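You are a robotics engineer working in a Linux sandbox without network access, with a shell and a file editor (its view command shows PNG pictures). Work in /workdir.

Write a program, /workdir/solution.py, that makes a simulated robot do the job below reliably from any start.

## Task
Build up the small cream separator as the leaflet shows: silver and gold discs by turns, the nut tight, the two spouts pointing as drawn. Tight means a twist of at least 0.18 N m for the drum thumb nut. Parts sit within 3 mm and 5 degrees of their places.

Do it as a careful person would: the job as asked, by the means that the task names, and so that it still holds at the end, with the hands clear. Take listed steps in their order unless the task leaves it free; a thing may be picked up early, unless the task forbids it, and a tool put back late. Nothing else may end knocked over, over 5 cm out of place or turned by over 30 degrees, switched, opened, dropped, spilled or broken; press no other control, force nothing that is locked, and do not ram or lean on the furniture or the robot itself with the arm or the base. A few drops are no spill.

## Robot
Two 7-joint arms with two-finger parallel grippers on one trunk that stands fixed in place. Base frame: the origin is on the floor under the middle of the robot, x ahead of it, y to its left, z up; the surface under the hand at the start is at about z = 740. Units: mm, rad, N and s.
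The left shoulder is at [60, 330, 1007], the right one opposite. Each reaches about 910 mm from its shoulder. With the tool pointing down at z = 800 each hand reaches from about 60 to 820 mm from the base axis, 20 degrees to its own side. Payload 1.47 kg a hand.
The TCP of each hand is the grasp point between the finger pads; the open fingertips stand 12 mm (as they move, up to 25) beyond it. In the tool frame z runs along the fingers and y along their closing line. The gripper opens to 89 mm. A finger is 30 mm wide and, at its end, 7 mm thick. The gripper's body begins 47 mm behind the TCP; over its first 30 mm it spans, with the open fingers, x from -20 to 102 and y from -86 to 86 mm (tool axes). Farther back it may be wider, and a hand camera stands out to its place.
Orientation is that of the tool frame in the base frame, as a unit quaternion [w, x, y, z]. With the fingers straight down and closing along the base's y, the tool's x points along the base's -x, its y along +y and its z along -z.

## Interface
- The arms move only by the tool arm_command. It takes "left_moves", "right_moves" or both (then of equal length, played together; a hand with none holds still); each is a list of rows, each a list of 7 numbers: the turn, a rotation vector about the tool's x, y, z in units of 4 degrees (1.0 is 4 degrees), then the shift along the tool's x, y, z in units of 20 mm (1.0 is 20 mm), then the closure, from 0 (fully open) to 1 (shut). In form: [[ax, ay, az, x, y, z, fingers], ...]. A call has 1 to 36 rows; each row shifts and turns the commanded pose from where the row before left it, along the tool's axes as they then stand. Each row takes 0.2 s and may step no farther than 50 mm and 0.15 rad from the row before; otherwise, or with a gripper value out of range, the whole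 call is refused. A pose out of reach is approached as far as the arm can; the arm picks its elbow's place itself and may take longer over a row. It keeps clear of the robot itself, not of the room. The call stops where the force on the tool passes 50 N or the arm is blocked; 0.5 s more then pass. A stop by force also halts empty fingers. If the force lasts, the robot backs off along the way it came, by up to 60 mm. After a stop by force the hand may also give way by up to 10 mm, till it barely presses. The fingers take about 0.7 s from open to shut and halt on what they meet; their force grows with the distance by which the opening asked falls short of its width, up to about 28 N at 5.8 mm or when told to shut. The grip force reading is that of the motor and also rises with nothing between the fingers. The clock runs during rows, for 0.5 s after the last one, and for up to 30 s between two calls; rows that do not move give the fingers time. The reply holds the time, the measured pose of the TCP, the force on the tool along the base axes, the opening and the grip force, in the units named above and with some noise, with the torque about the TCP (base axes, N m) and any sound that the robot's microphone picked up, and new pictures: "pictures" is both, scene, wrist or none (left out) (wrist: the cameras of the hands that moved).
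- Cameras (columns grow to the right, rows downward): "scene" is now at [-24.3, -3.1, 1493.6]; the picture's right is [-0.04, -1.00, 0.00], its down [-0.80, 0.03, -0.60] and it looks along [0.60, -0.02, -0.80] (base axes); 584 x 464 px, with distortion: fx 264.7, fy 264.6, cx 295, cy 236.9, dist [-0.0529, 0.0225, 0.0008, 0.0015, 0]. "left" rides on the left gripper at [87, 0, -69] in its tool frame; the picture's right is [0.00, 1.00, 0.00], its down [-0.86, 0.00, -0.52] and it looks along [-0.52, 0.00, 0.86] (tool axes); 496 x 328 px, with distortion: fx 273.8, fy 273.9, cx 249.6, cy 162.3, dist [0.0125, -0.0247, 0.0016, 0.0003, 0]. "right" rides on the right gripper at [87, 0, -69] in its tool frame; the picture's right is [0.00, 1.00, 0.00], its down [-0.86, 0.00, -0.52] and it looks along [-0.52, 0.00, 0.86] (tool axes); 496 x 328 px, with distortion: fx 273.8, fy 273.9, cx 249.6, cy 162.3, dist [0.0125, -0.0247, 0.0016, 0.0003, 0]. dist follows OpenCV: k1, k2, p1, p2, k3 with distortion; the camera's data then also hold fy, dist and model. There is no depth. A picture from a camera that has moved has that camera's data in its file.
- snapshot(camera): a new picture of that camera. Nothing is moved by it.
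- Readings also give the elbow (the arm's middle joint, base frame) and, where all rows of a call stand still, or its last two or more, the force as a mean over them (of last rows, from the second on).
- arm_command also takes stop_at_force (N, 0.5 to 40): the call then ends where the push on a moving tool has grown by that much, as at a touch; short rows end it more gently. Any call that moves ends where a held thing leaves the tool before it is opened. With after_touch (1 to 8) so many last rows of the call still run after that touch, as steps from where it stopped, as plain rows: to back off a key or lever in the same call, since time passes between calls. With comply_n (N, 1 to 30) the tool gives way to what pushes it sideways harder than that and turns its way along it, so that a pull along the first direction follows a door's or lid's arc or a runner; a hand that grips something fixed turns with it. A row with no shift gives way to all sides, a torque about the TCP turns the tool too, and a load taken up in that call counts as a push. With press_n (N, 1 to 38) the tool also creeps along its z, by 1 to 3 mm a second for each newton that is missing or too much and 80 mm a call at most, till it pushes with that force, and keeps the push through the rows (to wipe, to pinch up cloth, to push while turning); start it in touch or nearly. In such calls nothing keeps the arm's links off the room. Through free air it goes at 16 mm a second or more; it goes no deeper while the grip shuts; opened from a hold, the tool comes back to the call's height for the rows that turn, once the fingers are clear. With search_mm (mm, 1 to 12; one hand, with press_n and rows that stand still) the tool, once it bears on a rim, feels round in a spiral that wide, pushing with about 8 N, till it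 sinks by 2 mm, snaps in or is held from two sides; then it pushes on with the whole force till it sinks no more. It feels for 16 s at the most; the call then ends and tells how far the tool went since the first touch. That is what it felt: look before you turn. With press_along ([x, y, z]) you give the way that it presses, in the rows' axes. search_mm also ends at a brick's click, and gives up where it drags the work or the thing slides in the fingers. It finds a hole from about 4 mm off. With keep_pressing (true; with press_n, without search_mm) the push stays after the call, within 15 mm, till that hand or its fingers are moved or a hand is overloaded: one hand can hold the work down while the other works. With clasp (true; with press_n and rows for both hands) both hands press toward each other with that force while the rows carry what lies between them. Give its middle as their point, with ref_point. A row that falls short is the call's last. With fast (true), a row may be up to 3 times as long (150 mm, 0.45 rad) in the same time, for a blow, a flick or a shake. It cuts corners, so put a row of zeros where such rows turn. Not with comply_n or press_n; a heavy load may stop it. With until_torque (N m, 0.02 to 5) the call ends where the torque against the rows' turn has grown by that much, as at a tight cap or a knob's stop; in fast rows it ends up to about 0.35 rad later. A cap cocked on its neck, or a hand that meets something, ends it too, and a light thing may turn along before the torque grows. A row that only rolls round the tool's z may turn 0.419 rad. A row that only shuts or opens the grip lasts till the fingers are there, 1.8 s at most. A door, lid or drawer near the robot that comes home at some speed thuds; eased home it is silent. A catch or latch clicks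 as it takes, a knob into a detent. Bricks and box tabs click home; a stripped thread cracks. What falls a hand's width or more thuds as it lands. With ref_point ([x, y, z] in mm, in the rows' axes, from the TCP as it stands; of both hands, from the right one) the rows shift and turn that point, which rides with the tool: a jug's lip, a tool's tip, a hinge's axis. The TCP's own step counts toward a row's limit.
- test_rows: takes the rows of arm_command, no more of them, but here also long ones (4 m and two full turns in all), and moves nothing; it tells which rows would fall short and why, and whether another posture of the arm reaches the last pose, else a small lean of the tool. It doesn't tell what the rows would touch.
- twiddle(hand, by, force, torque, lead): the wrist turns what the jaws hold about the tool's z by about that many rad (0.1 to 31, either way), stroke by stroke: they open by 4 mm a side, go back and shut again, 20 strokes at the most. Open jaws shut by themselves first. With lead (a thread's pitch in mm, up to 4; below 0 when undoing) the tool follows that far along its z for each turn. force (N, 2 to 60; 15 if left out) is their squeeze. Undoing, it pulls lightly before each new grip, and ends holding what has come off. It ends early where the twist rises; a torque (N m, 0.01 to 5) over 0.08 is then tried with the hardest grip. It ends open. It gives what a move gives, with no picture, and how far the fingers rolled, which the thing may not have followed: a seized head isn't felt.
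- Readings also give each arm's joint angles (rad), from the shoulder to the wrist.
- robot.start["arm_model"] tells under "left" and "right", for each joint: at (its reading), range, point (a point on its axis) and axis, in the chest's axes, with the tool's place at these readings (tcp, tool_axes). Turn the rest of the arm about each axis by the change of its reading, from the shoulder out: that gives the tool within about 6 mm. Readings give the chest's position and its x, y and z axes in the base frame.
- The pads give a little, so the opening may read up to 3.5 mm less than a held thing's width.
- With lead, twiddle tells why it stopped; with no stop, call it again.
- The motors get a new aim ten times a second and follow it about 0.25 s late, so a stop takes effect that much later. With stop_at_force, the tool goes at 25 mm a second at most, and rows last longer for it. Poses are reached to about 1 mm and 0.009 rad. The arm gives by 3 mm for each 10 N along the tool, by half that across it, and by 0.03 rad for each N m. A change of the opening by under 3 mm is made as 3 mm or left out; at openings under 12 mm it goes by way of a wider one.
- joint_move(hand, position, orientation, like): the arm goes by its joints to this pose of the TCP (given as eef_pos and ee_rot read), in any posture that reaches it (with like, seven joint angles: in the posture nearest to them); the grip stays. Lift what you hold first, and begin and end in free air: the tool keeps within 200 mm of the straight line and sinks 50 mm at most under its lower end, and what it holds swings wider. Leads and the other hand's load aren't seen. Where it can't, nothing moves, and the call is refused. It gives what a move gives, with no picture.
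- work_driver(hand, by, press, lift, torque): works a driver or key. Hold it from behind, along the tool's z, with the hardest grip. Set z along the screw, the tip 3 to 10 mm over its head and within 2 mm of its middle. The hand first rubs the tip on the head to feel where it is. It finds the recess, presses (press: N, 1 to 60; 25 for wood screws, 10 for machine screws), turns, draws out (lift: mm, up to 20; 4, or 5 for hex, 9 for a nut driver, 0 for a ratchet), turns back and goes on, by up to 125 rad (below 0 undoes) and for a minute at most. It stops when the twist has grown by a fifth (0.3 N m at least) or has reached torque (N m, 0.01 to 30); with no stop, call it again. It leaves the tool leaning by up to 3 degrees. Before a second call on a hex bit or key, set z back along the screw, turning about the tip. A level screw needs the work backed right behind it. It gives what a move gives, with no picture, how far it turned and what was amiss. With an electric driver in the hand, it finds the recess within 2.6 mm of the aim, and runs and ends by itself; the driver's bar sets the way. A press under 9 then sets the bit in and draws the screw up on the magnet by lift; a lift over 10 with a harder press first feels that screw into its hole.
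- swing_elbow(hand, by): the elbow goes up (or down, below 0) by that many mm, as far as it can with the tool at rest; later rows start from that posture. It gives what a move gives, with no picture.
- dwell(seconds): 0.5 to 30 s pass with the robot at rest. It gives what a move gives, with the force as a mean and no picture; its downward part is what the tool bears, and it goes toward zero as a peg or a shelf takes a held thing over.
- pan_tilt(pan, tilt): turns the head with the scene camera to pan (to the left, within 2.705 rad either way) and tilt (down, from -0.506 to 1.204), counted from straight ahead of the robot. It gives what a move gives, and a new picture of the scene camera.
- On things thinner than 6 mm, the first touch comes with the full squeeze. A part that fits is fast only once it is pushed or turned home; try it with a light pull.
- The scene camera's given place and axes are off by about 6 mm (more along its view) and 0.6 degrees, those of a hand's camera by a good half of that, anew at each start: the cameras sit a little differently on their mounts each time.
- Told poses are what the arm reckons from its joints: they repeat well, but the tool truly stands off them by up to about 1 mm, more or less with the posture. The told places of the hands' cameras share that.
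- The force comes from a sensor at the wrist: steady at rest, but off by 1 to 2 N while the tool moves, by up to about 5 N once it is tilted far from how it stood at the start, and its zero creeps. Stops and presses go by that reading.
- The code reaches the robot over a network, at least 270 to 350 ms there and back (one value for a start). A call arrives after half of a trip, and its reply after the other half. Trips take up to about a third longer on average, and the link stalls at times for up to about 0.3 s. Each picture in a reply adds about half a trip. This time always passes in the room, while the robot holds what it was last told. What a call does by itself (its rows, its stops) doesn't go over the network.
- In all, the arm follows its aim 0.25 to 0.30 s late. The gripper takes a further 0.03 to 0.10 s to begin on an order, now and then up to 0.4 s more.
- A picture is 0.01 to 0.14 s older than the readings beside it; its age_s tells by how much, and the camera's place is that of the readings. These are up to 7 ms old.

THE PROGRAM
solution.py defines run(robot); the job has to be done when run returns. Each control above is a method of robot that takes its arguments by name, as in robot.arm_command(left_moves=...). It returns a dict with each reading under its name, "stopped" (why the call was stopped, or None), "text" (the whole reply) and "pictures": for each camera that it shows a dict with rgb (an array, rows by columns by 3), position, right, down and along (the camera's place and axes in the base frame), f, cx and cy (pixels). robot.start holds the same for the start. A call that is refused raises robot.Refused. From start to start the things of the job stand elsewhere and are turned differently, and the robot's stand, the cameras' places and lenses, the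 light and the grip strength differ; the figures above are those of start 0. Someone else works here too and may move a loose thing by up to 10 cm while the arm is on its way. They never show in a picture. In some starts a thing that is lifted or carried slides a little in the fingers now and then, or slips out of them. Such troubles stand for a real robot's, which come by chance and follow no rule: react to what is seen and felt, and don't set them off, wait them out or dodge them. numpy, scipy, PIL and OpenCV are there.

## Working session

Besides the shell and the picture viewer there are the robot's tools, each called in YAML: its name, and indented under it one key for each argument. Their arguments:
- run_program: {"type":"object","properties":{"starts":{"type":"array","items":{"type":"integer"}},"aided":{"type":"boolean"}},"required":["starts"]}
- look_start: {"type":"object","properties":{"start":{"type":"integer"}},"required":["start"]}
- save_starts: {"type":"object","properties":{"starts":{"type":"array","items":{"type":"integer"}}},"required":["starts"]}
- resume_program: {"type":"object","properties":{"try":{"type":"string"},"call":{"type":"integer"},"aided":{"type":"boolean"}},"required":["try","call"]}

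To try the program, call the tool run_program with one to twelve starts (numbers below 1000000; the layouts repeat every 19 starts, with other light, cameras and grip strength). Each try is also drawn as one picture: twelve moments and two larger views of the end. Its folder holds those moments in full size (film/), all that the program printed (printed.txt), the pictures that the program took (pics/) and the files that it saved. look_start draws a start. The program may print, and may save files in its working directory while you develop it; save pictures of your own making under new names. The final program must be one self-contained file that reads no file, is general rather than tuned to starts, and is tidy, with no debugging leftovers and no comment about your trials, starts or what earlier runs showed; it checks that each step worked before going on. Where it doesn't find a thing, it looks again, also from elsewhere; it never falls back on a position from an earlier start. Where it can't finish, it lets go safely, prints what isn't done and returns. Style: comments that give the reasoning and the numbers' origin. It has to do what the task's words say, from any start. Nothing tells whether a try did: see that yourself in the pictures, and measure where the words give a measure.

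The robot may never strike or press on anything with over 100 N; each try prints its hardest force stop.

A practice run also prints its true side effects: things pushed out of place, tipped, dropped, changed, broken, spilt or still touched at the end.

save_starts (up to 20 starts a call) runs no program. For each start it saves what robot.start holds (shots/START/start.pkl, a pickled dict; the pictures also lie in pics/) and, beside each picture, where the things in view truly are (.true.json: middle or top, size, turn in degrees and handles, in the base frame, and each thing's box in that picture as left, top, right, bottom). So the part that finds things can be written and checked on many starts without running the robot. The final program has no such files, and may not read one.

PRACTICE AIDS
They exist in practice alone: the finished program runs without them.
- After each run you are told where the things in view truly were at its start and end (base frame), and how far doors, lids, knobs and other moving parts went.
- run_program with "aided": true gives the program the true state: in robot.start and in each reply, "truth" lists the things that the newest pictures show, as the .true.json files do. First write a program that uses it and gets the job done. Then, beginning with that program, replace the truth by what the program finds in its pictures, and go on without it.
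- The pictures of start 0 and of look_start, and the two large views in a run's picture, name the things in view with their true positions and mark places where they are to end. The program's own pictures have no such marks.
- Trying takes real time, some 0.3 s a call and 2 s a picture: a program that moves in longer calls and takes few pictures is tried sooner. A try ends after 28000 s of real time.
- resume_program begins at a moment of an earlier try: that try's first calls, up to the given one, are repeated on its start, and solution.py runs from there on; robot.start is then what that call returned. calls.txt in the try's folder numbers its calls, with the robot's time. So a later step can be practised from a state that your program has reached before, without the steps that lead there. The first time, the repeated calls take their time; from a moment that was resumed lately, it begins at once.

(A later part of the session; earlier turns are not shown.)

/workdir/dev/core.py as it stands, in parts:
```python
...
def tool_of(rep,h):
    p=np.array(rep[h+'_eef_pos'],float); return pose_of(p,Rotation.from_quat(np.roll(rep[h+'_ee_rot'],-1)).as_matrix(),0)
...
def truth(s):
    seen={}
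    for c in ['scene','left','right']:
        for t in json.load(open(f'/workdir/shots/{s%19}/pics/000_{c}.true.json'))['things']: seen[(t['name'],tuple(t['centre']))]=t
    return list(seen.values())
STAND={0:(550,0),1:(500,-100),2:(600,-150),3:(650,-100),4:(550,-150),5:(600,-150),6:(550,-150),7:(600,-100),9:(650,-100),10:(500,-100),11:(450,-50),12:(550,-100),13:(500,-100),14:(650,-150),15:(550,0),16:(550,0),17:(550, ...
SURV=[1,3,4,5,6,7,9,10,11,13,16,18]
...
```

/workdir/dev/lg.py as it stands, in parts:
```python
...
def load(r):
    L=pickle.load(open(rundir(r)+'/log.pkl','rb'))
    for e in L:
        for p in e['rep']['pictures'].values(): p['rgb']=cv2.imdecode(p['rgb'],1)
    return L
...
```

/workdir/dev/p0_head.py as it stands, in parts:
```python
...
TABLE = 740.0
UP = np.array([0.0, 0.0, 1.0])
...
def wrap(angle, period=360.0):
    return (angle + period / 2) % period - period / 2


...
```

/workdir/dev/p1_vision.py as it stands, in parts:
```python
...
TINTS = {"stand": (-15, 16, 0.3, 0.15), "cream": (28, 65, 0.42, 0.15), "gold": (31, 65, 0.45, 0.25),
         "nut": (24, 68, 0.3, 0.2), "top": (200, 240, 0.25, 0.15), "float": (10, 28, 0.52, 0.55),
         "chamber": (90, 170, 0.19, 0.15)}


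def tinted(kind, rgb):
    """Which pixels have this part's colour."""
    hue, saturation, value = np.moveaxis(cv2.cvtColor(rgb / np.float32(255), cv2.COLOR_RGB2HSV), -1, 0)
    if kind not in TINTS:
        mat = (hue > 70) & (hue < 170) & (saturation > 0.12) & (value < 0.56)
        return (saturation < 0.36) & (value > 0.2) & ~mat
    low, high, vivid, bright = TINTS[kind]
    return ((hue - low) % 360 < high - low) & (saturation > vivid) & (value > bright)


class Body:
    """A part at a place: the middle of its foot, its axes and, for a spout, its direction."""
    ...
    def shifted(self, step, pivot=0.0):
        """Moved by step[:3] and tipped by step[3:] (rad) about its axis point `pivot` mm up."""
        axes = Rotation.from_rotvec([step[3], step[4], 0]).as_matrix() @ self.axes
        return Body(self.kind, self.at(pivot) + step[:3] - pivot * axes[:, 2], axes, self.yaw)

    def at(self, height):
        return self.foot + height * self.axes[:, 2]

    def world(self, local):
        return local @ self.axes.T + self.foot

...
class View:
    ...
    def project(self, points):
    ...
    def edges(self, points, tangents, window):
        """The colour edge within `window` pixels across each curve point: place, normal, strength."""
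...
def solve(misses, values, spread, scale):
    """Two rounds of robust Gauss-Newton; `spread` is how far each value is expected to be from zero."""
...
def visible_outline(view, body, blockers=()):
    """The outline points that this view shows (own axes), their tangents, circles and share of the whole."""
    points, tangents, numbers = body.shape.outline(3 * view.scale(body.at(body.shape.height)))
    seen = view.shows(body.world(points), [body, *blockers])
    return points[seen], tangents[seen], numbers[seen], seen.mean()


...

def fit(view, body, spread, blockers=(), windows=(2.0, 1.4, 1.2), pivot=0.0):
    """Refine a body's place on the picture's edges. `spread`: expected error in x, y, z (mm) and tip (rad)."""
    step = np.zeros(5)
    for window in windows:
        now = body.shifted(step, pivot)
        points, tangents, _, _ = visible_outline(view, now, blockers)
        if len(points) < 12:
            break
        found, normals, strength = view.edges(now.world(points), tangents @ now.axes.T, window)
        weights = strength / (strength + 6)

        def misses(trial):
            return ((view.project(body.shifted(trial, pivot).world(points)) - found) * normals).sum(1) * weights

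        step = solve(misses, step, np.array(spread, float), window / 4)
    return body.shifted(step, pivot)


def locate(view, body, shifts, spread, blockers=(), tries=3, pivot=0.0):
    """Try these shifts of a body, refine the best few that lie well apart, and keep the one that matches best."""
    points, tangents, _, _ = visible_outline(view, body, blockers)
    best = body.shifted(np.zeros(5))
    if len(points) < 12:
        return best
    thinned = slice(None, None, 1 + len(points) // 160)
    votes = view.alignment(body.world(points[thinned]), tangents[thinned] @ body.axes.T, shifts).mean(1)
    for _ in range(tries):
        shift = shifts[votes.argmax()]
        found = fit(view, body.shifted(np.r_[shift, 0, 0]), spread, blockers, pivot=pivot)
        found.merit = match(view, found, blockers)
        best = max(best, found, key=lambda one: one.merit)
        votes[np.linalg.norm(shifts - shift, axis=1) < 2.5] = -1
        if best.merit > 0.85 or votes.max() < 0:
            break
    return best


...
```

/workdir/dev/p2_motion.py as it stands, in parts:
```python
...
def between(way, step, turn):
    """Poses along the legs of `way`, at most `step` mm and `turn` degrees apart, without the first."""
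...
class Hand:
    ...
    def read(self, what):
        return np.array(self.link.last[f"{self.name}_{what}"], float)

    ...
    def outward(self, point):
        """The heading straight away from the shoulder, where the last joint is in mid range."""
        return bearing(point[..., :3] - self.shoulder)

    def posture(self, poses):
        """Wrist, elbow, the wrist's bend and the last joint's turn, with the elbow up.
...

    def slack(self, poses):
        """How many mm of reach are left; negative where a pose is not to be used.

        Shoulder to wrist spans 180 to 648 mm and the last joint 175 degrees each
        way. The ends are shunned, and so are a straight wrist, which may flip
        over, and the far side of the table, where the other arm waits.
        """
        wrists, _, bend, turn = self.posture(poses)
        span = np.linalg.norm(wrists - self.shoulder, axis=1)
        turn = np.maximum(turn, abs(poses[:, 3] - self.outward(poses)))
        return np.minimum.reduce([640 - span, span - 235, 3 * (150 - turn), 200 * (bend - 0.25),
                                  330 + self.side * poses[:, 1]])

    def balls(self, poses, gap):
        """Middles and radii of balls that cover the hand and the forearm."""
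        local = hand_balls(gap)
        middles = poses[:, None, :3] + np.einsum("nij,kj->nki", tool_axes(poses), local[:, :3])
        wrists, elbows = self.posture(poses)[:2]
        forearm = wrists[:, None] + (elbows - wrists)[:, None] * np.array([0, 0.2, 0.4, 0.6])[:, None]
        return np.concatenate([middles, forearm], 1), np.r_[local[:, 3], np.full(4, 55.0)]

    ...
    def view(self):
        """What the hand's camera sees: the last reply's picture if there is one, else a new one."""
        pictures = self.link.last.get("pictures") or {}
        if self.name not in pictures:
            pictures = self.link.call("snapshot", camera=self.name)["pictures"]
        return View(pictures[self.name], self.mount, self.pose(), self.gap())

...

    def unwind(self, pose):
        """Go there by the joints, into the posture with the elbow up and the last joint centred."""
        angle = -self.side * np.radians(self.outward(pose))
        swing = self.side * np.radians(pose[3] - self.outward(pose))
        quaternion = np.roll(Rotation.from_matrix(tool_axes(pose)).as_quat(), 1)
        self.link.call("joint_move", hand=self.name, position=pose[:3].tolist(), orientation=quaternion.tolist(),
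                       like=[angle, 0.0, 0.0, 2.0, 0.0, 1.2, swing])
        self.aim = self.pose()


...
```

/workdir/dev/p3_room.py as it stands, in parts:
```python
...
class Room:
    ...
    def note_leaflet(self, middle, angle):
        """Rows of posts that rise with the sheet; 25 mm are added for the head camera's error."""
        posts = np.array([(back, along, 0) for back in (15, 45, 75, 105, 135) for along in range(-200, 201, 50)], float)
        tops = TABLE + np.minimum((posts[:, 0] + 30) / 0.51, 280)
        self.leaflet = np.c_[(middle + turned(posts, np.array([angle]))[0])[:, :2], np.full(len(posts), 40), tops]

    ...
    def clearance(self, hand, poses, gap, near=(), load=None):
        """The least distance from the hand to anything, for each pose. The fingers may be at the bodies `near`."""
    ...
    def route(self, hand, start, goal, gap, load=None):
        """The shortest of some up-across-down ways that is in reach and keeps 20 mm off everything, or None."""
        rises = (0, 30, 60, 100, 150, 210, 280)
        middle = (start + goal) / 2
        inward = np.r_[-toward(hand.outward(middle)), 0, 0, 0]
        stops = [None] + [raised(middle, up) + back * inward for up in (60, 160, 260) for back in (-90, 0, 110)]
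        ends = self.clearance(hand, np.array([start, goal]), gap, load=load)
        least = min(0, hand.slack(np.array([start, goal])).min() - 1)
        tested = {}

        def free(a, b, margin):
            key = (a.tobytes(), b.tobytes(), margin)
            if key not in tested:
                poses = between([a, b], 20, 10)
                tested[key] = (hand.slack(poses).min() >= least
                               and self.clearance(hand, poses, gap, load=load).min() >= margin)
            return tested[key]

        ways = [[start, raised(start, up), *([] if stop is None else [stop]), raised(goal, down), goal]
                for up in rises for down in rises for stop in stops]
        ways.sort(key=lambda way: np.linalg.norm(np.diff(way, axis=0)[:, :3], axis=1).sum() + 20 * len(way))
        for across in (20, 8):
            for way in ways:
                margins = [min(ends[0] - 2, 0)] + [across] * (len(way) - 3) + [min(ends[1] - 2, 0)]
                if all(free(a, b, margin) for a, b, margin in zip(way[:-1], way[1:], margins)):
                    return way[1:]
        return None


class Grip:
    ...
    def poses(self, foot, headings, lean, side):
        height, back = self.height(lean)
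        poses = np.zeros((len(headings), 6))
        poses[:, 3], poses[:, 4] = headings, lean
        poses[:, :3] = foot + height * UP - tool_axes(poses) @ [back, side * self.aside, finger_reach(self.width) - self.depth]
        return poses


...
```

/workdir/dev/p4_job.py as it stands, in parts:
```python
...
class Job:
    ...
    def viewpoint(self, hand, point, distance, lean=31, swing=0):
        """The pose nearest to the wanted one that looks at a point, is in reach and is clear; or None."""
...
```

```bash
cd /workdir/dev; cat >> core.py <<'EOF'
TAG=[""]
def dbg(*a): print(*[np.round(v,1) if isinstance(v,(np.ndarray,float,np.floating)) else v for v in a])
STAND[8]=None
class FakeRobot:
    def __init__(s,n): s.start=pickle.load(open(f'/workdir/shots/{n%19}/start.pkl','rb'))
EOF
cat > r1.py <<'EOF'
from core import *
print(truth(8)[-3:])
job=Job(FakeRobot(3)); st=Body('stand',[650,-100,740]); job.room.stack=[st]; job.room.note_leaflet(np.array([903.,-361,740]),1.)
h=job.hands[1]
P=[job.viewpoint(h, st.at(105), 180, lean, swing) for lean, swing in ((40, -60), (0, -80), (0, 0), (40, 0), (40, 60), (0, 80))]
for a,b in zip(P,P[1:]):
    q=between([a,b],20,10); print(a,b,job.room.route(h,a,b,89) is not None); print('  ',h.slack(q).round(),job.room.clearance(h,q,89).round())
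EOF
python3 r1.py
```

```text
[{'name': 'milk tank', 'centre': [715.0, 322.0, 794.0], 'size': [166.0, 166.0, 108.0], 'yaw': -180.0, 'tilt': 0, 'foot_top_z': [740.0, 848.0], 'box': [429, 215, 508, 296]}, {'name': 'drum thumb nut', 'centre': [607.0, 30.0, 746.0], 'size': [27.0, 27.0, 13.0], 'yaw': 74.0, 'tilt': 0, 'foot_top_z': [740.0, 753.0], 'box': [323, 187, 339, 202]}, {'name': 'peg board', 'centre': [461.0, 101.0, 760.0], 'size': [250.0, 160.0, 40.0], 'yaw': -92.0, 'tilt': 0, 'foot_top_z': [740.0, 780.0], 'box': [306, 74, 483, 169]}]
[611.11 -68.82 914.12 -38.72  40.     0.  ] [ 653.24 -105.33  929.99  -58.72    0.      0.  ] True
   [116. 109.  94.  81.  68.  56.] [47. 50. 54. 57. 61. 65.]
[ 653.24 -105.33  929.99  -58.72    0.      0.  ] [655.81 -97.74 929.99  21.28   0.     0.  ] True
   [56. 55. 55. 54. 53. 53. 52. 51.] [65. 65. 65. 65. 65. 65. 65. 65.]
[655.81 -97.74 929.99  21.28   0.     0.  ] [ 603.55 -118.09  914.12   21.28   40.      0.  ] True
   [106.  59.   1.  14.] [59. 54. 49. 44.]
[ 603.55 -118.09  914.12   21.28   40.      0.  ] [ 642.44 -149.27  914.12   81.28   40.      0.  ] False
   [ -6.   8.  36.  66.  92. 114.] [44. 44. 44. 44. 44. 44.]
[ 642.44 -149.27  914.12   81.28   40.      0.  ] [648.78 -93.88 929.99 101.28   0.     0.  ] True
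   [116. 109.  94.  81.  68.  56.] [47. 50. 54. 57. 61. 65.]
```

```bash
cd /workdir/dev; cat > r2.py <<'EOF'
from core import *
job=Job(FakeRobot(3)); rows=[]
for r in [f'7:{s}' for s in SURV]+['8']:
    for e in load(r):
        for h in job.hands:
            if h.name+'_moves' in e['args']:
                p=tool_of(e['rep'],h.name); p[3]=h.outward(p)+wrap(p[3]-h.outward(p))
                w,el,bend,turn=h.posture(p[None]); J=np.degrees(e['rep'][h.name+'_joint angles'])
                rows.append([np.degrees(np.arcsin(bend[0])),p[4],p[3]-h.outward(p),np.linalg.norm(p[:2]-h.shoulder[:2]),p[2],turn[0],J[2],J[4],J[5],J[6],np.linalg.norm(el[0]-e['rep'][h.name+'_elbow'])])
rows=np.array(rows); np.set_printoptions(precision=0)
print('bend lean swing dist z turn J3 J5 J6 J7 elbow_err'); o=rows[np.argsort(rows[:,0])]; print(o[:60:3]); print(np.percentile(rows[:,-1],[50,90,99,100]))
EOF
python3 r2.py
```

```text
bend lean swing dist z turn J3 J5 J6 J7 elbow_err
[[   5.   55.    6.  625.  922.  110.   69.   45.  -34.  -69.  157.]
 [  12.   55.   11.  554.  923.  125.  -39.  135.   13. -137.   17.]
 [  14.   55.   14.  602.  922.  111.  -39.  121.   20. -123.   41.]
 [  15.   55.   16.  722.  922.   74.   47.   34.  -10.  -65.  107.]
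 [  16.   36.   -0.  447.  907.    1.  -18.  -34.   -1.   27.   19.]
 [  16.   36.    0.  461.  908.    1.  -18.  -30.   -2.   24.   16.]
 [  16.   28.    0.  585.  913.    0.   27.  -15.   17.   11.   29.]
 [  17.   28.    0.  588.  913.    0.   19.  -11.   17.    8.   19.]
 [  17.   28.    0.  587.  913.    0.   19.  -10.   17.    7.   19.]
 [  19.   20.   -0.  405.  881.    0.  107.  -73.   52.   50.  254.]
 [  20.   36.   -0.  532.  908.    2.   28.  -12.   -1.   10.    8.]
 [  21.   36.   -0.  545.  907.    2.   25.  -21.    0.   17.   16.]
 [  23.   28.   -0.  662.  914.    0.   11.  -10.   23.    6.   19.]
 [  25.    0.   -0.  341.  776.    0.   90.  -77.   69.   52.  319.]
 [  26.   20.    0.  480.  917.    0.  -30.   -7.   26.    5.   17.]
 [  27.   20.    0.  490.  917.    1.  -29.   -4.   27.    3.   11.]
 [  28.   24.  -30.  591.  881.   52.   88.  -76.   58.   10.  292.]
 [  29.   20.   -0.  551.  918.    0.   38.  -10.   29.    7.   26.]
 [  29.   20.    0.  557.  917.    1.   35.  -10.   29.    7.   27.]
 [  29.   32.   41.  588.  881.   81.   87.  -74.   47.   -5.  310.]]
[ 40. 267. 342. 423.]
```

```bash
cd /workdir/dev; cat > r3.py <<'EOF'
from core import *
import sys
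job=Job(FakeRobot(3)); np.set_printoptions(precision=0)
for e in load(sys.argv[1]):
    for h in job.hands:
        if (h.name+'_moves' in e['args'] or e['args'].get('hand')==h.name) and e['tag'] in sys.argv[2].split(','):
            p=tool_of(e['rep'],h.name); p[3]=h.outward(p)+wrap(p[3]-h.outward(p))
            w,el,bend,turn=h.posture(p[None]); J=np.degrees(e['rep'][h.name+'_joint angles'])
            print(e['n'],h.name[0],e['tag'],p[:5],'J',J,'elb',np.array(e['rep'][h.name+'_elbow']),el[0])
EOF
python3 r3.py 8 cal,survey,marks,hover | cut -c1-170
```

```text
4 r cal [ 519.  -22. 1096.   34.   31.] J [ -5. -10.  37. 116.  10.  41.  -7.] elb [  53. -298. 1303.] [  69. -324. 1305.]
5 r cal [505.  23. 915. -26.  40.] J [  5.  27.  54. 109. -69.  69. 117.] elb [ 215. -274. 1255.] [ 146. -224. 1272.]
6 r cal [555.  -3. 931. -46.  -0.] J [-10.  40.  60.  87. -36.  73. 100.] elb [ 273. -322. 1215.] [ 204. -235. 1250.]
7 r cal [556.   5. 931.  34.  -0.] J [-13.  49.  71.  85. -46.  80.  26.] elb [ 297. -333. 1187.] [ 208. -230. 1246.]
8 r cal [502. -11. 914.  14.  40.] J [-38.  18.  78. 131. -83.  29.  90.] elb [ 170. -351. 1283.] [ 117. -288. 1296.]
9 r cal [554. -48. 915.  94.  40.] J [-50.  79.  92. 111. -54.  55. -41.] elb [ 285. -516. 1066.] [ 190. -289. 1272.]
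10 r cal [548.   7. 931. 114.   0.] J [-16.  58.  83.  85. -57.  87. -49.] elb [ 317. -349. 1157.] [ 203. -231. 1249.]
11 r survey [ 387. -167. 1087.   26.   31.] J [-97.  63. 145. 143. -50.  69.  40.] elb [  62. -573. 1179.] [-100. -409. 1246.]
12 r survey [ 426. -504. 1087.  -25.   31.] J [-127.   70.  136.  136.  -66.   82.   48.] elb [ -67. -563. 1142.] [ -65. -271. 1271.]
13 r survey [ 684. -462. 1086.  -12.   31.] J [-76.  54. 100.  94. -72.  70.  37.] elb [ 164. -543. 1188.] [ 153. -349. 1289.]
14 r survey [ 724. -131. 1086.   17.   31.] J [-35.  54.  91.  79. -71.  70.  32.] elb [ 286. -422. 1178.] [ 204. -287. 1264.]
15 r cal [ 340. -561. 1070.  -40.    0.] J [-122.   68.  129.  117.  -50.  111.   50.] elb [ -44. -570. 1149.] [  10. -289. 1298.]
16 l cal [ 520.   22. 1093.  -34.   31.] J [ -5. -10.  37. 116.  10.  41.  -7.] elb [  56.  298. 1303.] [  71.  323. 1305.]
17 l cal [552.  53. 911. -93.  40.] J [  -5.   18.   24.  113.   43.   49. -105.] elb [ 199.  320. 1270.] [ 190.  290. 1272.]
18 l cal [ 546.   -3.  927. -114.   -0.] J [ 21.  26.  17.  90.  -8.  65. -74.] elb [ 216.  254. 1249.] [ 202.  233. 1251.]
19 l cal [553.  -1. 927. -34.  -0.] J [30. 26.  5. 89. -2. 65.  1.] elb [ 210.  239. 1247.] [ 206.  232. 1248.]
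20 l cal [519.  43. 911. -54.  40.] J [ 12.   4.  22. 134.  69.  12. -85.] elb [ 125.  296. 1296.] [ 120.  293. 1297.]
21 l cal [504. -19. 912.  26.  40.] J [-67. -42. 107. 116.   1.  38.  75.] elb [  25.  121. 1216.] [ 146.  226. 1273.]
22 l cal [552.   7. 928.  46.   0.] J [-107.  -35.  127.   89.   29.   70.   62.] elb [ 157.  155. 1228.] [ 202.  237. 1252.]
23 l survey [ 393.  304. 1086.   -5.   31.] J [-111.   74.  147.  146.  -55.   81.   45.] elb [ -11.  592. 1130.] [-147.  347. 1221.]
24 l survey [ 723.  273. 1085.   -5.   31.] J [-54.  48.  90.  88. -65.  65.  33.] elb [ 231.  475. 1202.] [ 182.  320. 1279.]
25 l marks [444. 204. 881. -18.  20.] J [-88.  53. 107. 150. -73.  52.  50.] elb [ 117.  553. 1196.] [  34.  339. 1304.]
31 l hover [551.   0. 944. -26.  -0.] J [-15.  49.  74.  85. -48.  82.  35.] elb [ 296.  340. 1188.] [ 201.  235. 1252.]
44 r hover [547.  -3. 953.  74.  32.] J [-44.  70.  95. 112. -66.  54.  -7.] elb [ 293. -483. 1113.] [ 151. -281. 1286.]
56 r hover [549.  -3. 952.  74.  32.] J [-44.  70.  95. 112. -65.  55.  -7.] elb [ 294. -482. 1110.] [ 154. -280. 1285.]
69 l hover [552.  -0. 947. -34.   0.] J [-16.  57.  84.  84. -57.  89.  31.] elb [ 314.  350. 1162.] [ 201.  235. 1252.]
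81 l hover [550.  -0. 950. -64.  24.] J [-39.  67.  96. 108. -70.  64.   7.] elb [ 302.  456. 1126.] [ 154.  274. 1284.]
94 r hover [552.   1. 951.  34.  16.] J [-105.  -18.  135.  108.   19.   44.  -13.] elb [ 129. -217. 1273.] [ 159. -264. 1280.]
107 l hover [552.   1. 976. -34.  -0.] J [-15.  62.  92.  79. -62.  97.  32.] elb [ 322.  347. 1148.] [ 199.  237. 1254.]
119 l hover [551.   0. 968. -34.  -0.] J [-16.  61.  91.  81. -62.  95.  32.] elb [ 321.  351. 1148.] [ 199.  237. 1253.]
131 l hover [553.  -1. 961. -34.   1.] J [-17.  62.  91.  83. -63.  93.  33.] elb [ 322.  355. 1146.] [ 197.  238. 1255.]
150 r hover [ 601.  -12.  984. -105.   -0.] J [-114.  -47.  117.   68.   41.   87.  115.] elb [ 196. -137. 1188.] [ 233. -228. 1227.]
162 r hover [596. -28. 983.  59.   0.] J [-124.  -34.  142.   75.   21.   78.  -41.] elb [ 197. -186. 1228.] [ 223. -238. 1239.]
174 r hover [521.  47. 997.  34.   0.] J [-109.  -30.  136.   80.   22.   78.   -8.] elb [ 154. -173. 1241.] [ 190. -225. 1254.]
186 r hover [ 551.    1. 1009.   34.   -1.] J [-115.  -31.  136.   76.   22.   83.  -12.] elb [ 171. -179. 1238.] [ 202. -234. 1251.]
199 l hover [ 550.   -1. 1094.  -34.   17.] J [20.  9. 15. 91. -3. 64.  2.] elb [ 146.  284. 1288.] [ 141.  276. 1289.]
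```

```bash
cd /workdir/dev; python3 - <<'EOF'
s=open('p2_motion.py').read()
a=s.index("    def slack(self"); b=s.index("    def balls(")
s=s[:a]+'''    def slack(self, poses, passing=False):
        """How many mm of reach are left; negative where a pose is not to be used.

        Shoulder to wrist spans 180 to 648 mm and the last joint 175 degrees each
        way. The ends are shunned, and so is the far side of the table, where the
        other arm waits. A straight wrist may flip over, so it is only passed through.
        """
        wrists, _, bend, turn = self.posture(poses)
        span = np.linalg.norm(wrists - self.shoulder, axis=1)
        limits = [640 - span, span - 235, 3 * (150 - abs(poses[:, 3] - self.outward(poses))),
                  330 + self.side * poses[:, 1]]
        return np.minimum.reduce(limits if passing else limits + [3 * (150 - turn), 200 * (bend - 0.25)])

'''+s[b:]
s=s.replace('''    def unwind(self, pose):''','''    def wound_up(self):
        """Whether the elbow has sunk or the wrist has rolled far from their easy places."""
        joints = np.degrees(self.read("joint angles"))
        swing = self.side * (self.aim[3] - self.outward(self.aim))
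        return self.read("elbow")[2] < TABLE + 350 or abs(joints[4]) > 110 or abs(joints[6] + swing) > 80

    def unwind(self, pose):''')
open('p2_motion.py','w').write(s)
s=open('p3_room.py').read()
s=s.replace("hand.slack(np.array([start, goal])).min()","hand.slack(np.array([start, goal]), True).min()").replace("hand.slack(poses).min() >= least","hand.slack(poses, True).min() >= least")
open('p3_room.py','w').write(s)
s=open('p1_vision.py').read()
a=s.index("def fit("); b=s.index("def locate(")
s=s[:a]+'''def fit(view, body, spread, blockers=(), pivot=0.0):
    """Refine a body's place on the picture's edges. `spread`: expected error in x, y, z (mm) and tip (rad).

    Glare and blur make a part look up to 0.3 mm larger or smaller. That is
    solved for too, or it would be taken for a change of distance.
    """
    step = np.zeros(6)
    for window in (2.0, 1.4, 1.2):
        now = body.shifted(step, pivot)
        points, tangents, _, _ = visible_outline(view, now, blockers)
        if len(points) < 12:
            break
        outward = np.cross(tangents, UP)
        found, normals, strength = view.edges(now.world(points + step[5] * outward), tangents @ now.axes.T, window)
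        weights = strength / (strength + 6)

        def misses(trial):
            drawn = view.project(body.shifted(trial, pivot).world(points + trial[5] * outward))
            return ((drawn - found) * normals).sum(1) * weights

        step = solve(misses, step, np.r_[spread, 0.3], window / 4)
    return body.shifted(step, pivot)


'''+s[b:]
s=s.replace("tipped by step[3:] (rad)","tipped by step[3:5] (rad)")
s=s.replace('''def tinted(kind, rgb):
    """Which pixels have this part's colour."""
    hue, saturation, value = np.moveaxis(cv2.cvtColor(rgb / np.float32(255), cv2.COLOR_RGB2HSV), -1, 0)
    if kind not in TINTS:
        mat = (hue > 70) & (hue < 170) & (saturation > 0.12) & (value < 0.56)
        return (saturation < 0.36) & (value > 0.2) & ~mat
''','''def tinted(kind, rgb):
    """Which pixels have the colour of this kind of part, or of the mat."""
    hue, saturation, value = np.moveaxis(cv2.cvtColor(rgb / np.float32(255), cv2.COLOR_RGB2HSV), -1, 0)
    if kind not in TINTS:
        return (saturation < 0.36) & (value > 0.2) & ~(tinted("mat", rgb) & (value < 0.56))
''').replace('''"chamber": (90, 170, 0.19, 0.15)}''','''"chamber": (90, 170, 0.19, 0.15), "mat": (65, 175, 0.11, 0.1)}''')
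open('p1_vision.py','w').write(s)
EOF
python3 r3.py 8 look | cut -c1-100 | head -12
```

```text
26 l look [409. 113. 874. -42.  -0.] J [-57.  49.  98. 133. -54.  69.  30.] elb [ 222.  484. 1204.] 
38 l look [ 340.  560. 1069.   40.    0.] J [-127.   63.  129.  118.  -47.  105.   47.] elb [ -56.  
39 r look [483. 310. 847. 107.  32.] J [ 19.  85.  83.  55. -62.  61. -39.] elb [ 318. -184. 1029.] 
51 r look [457. 227. 846. 115.  32.] J [ -1.  83.  85.  81. -62.  61. -41.] elb [ 352. -281. 1037.] 
63 r look [ 341. -561. 1070.  -40.    0.] J [-125.   65.  129.  117.  -48.  108.   48.] elb [ -50. -
64 l look [402. 342. 841.   2.   0.] J [-100.   65.  103.  147.  -66.   76.   49.] elb [  64.  596. 
76 l look [430. 426. 846. -65.  24.] J [-116.   90.   97.  140.  -69.   77.  -42.] elb [ -21.  616. 
88 l look [ 340.  561. 1070.   40.   -0.] J [-121.   69.  130.  116.  -50.  112.   51.] elb [ -40.  
89 r look [374. 260. 845.  22.  16.] J [-86. -45. 141.  88.  21.  44.  31.] elb [  75.  -93. 1186.] 
101 r look [ 342. -562. 1072.  -40.   -0.] J [-143.   46.  129.  119.  -34.   94.   34.] elb [ -64. 
102 l look [513. 395. 869.   8.  -0.] J [-84.  71.  98. 122. -70.  87.  47.] elb [ 139.  599. 1107.]
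114 l look [409. -39. 840. -47.  -0.] J [-21.  68.  89. 112. -70.  81.  43.] elb [ 333.  378. 1116.]
```

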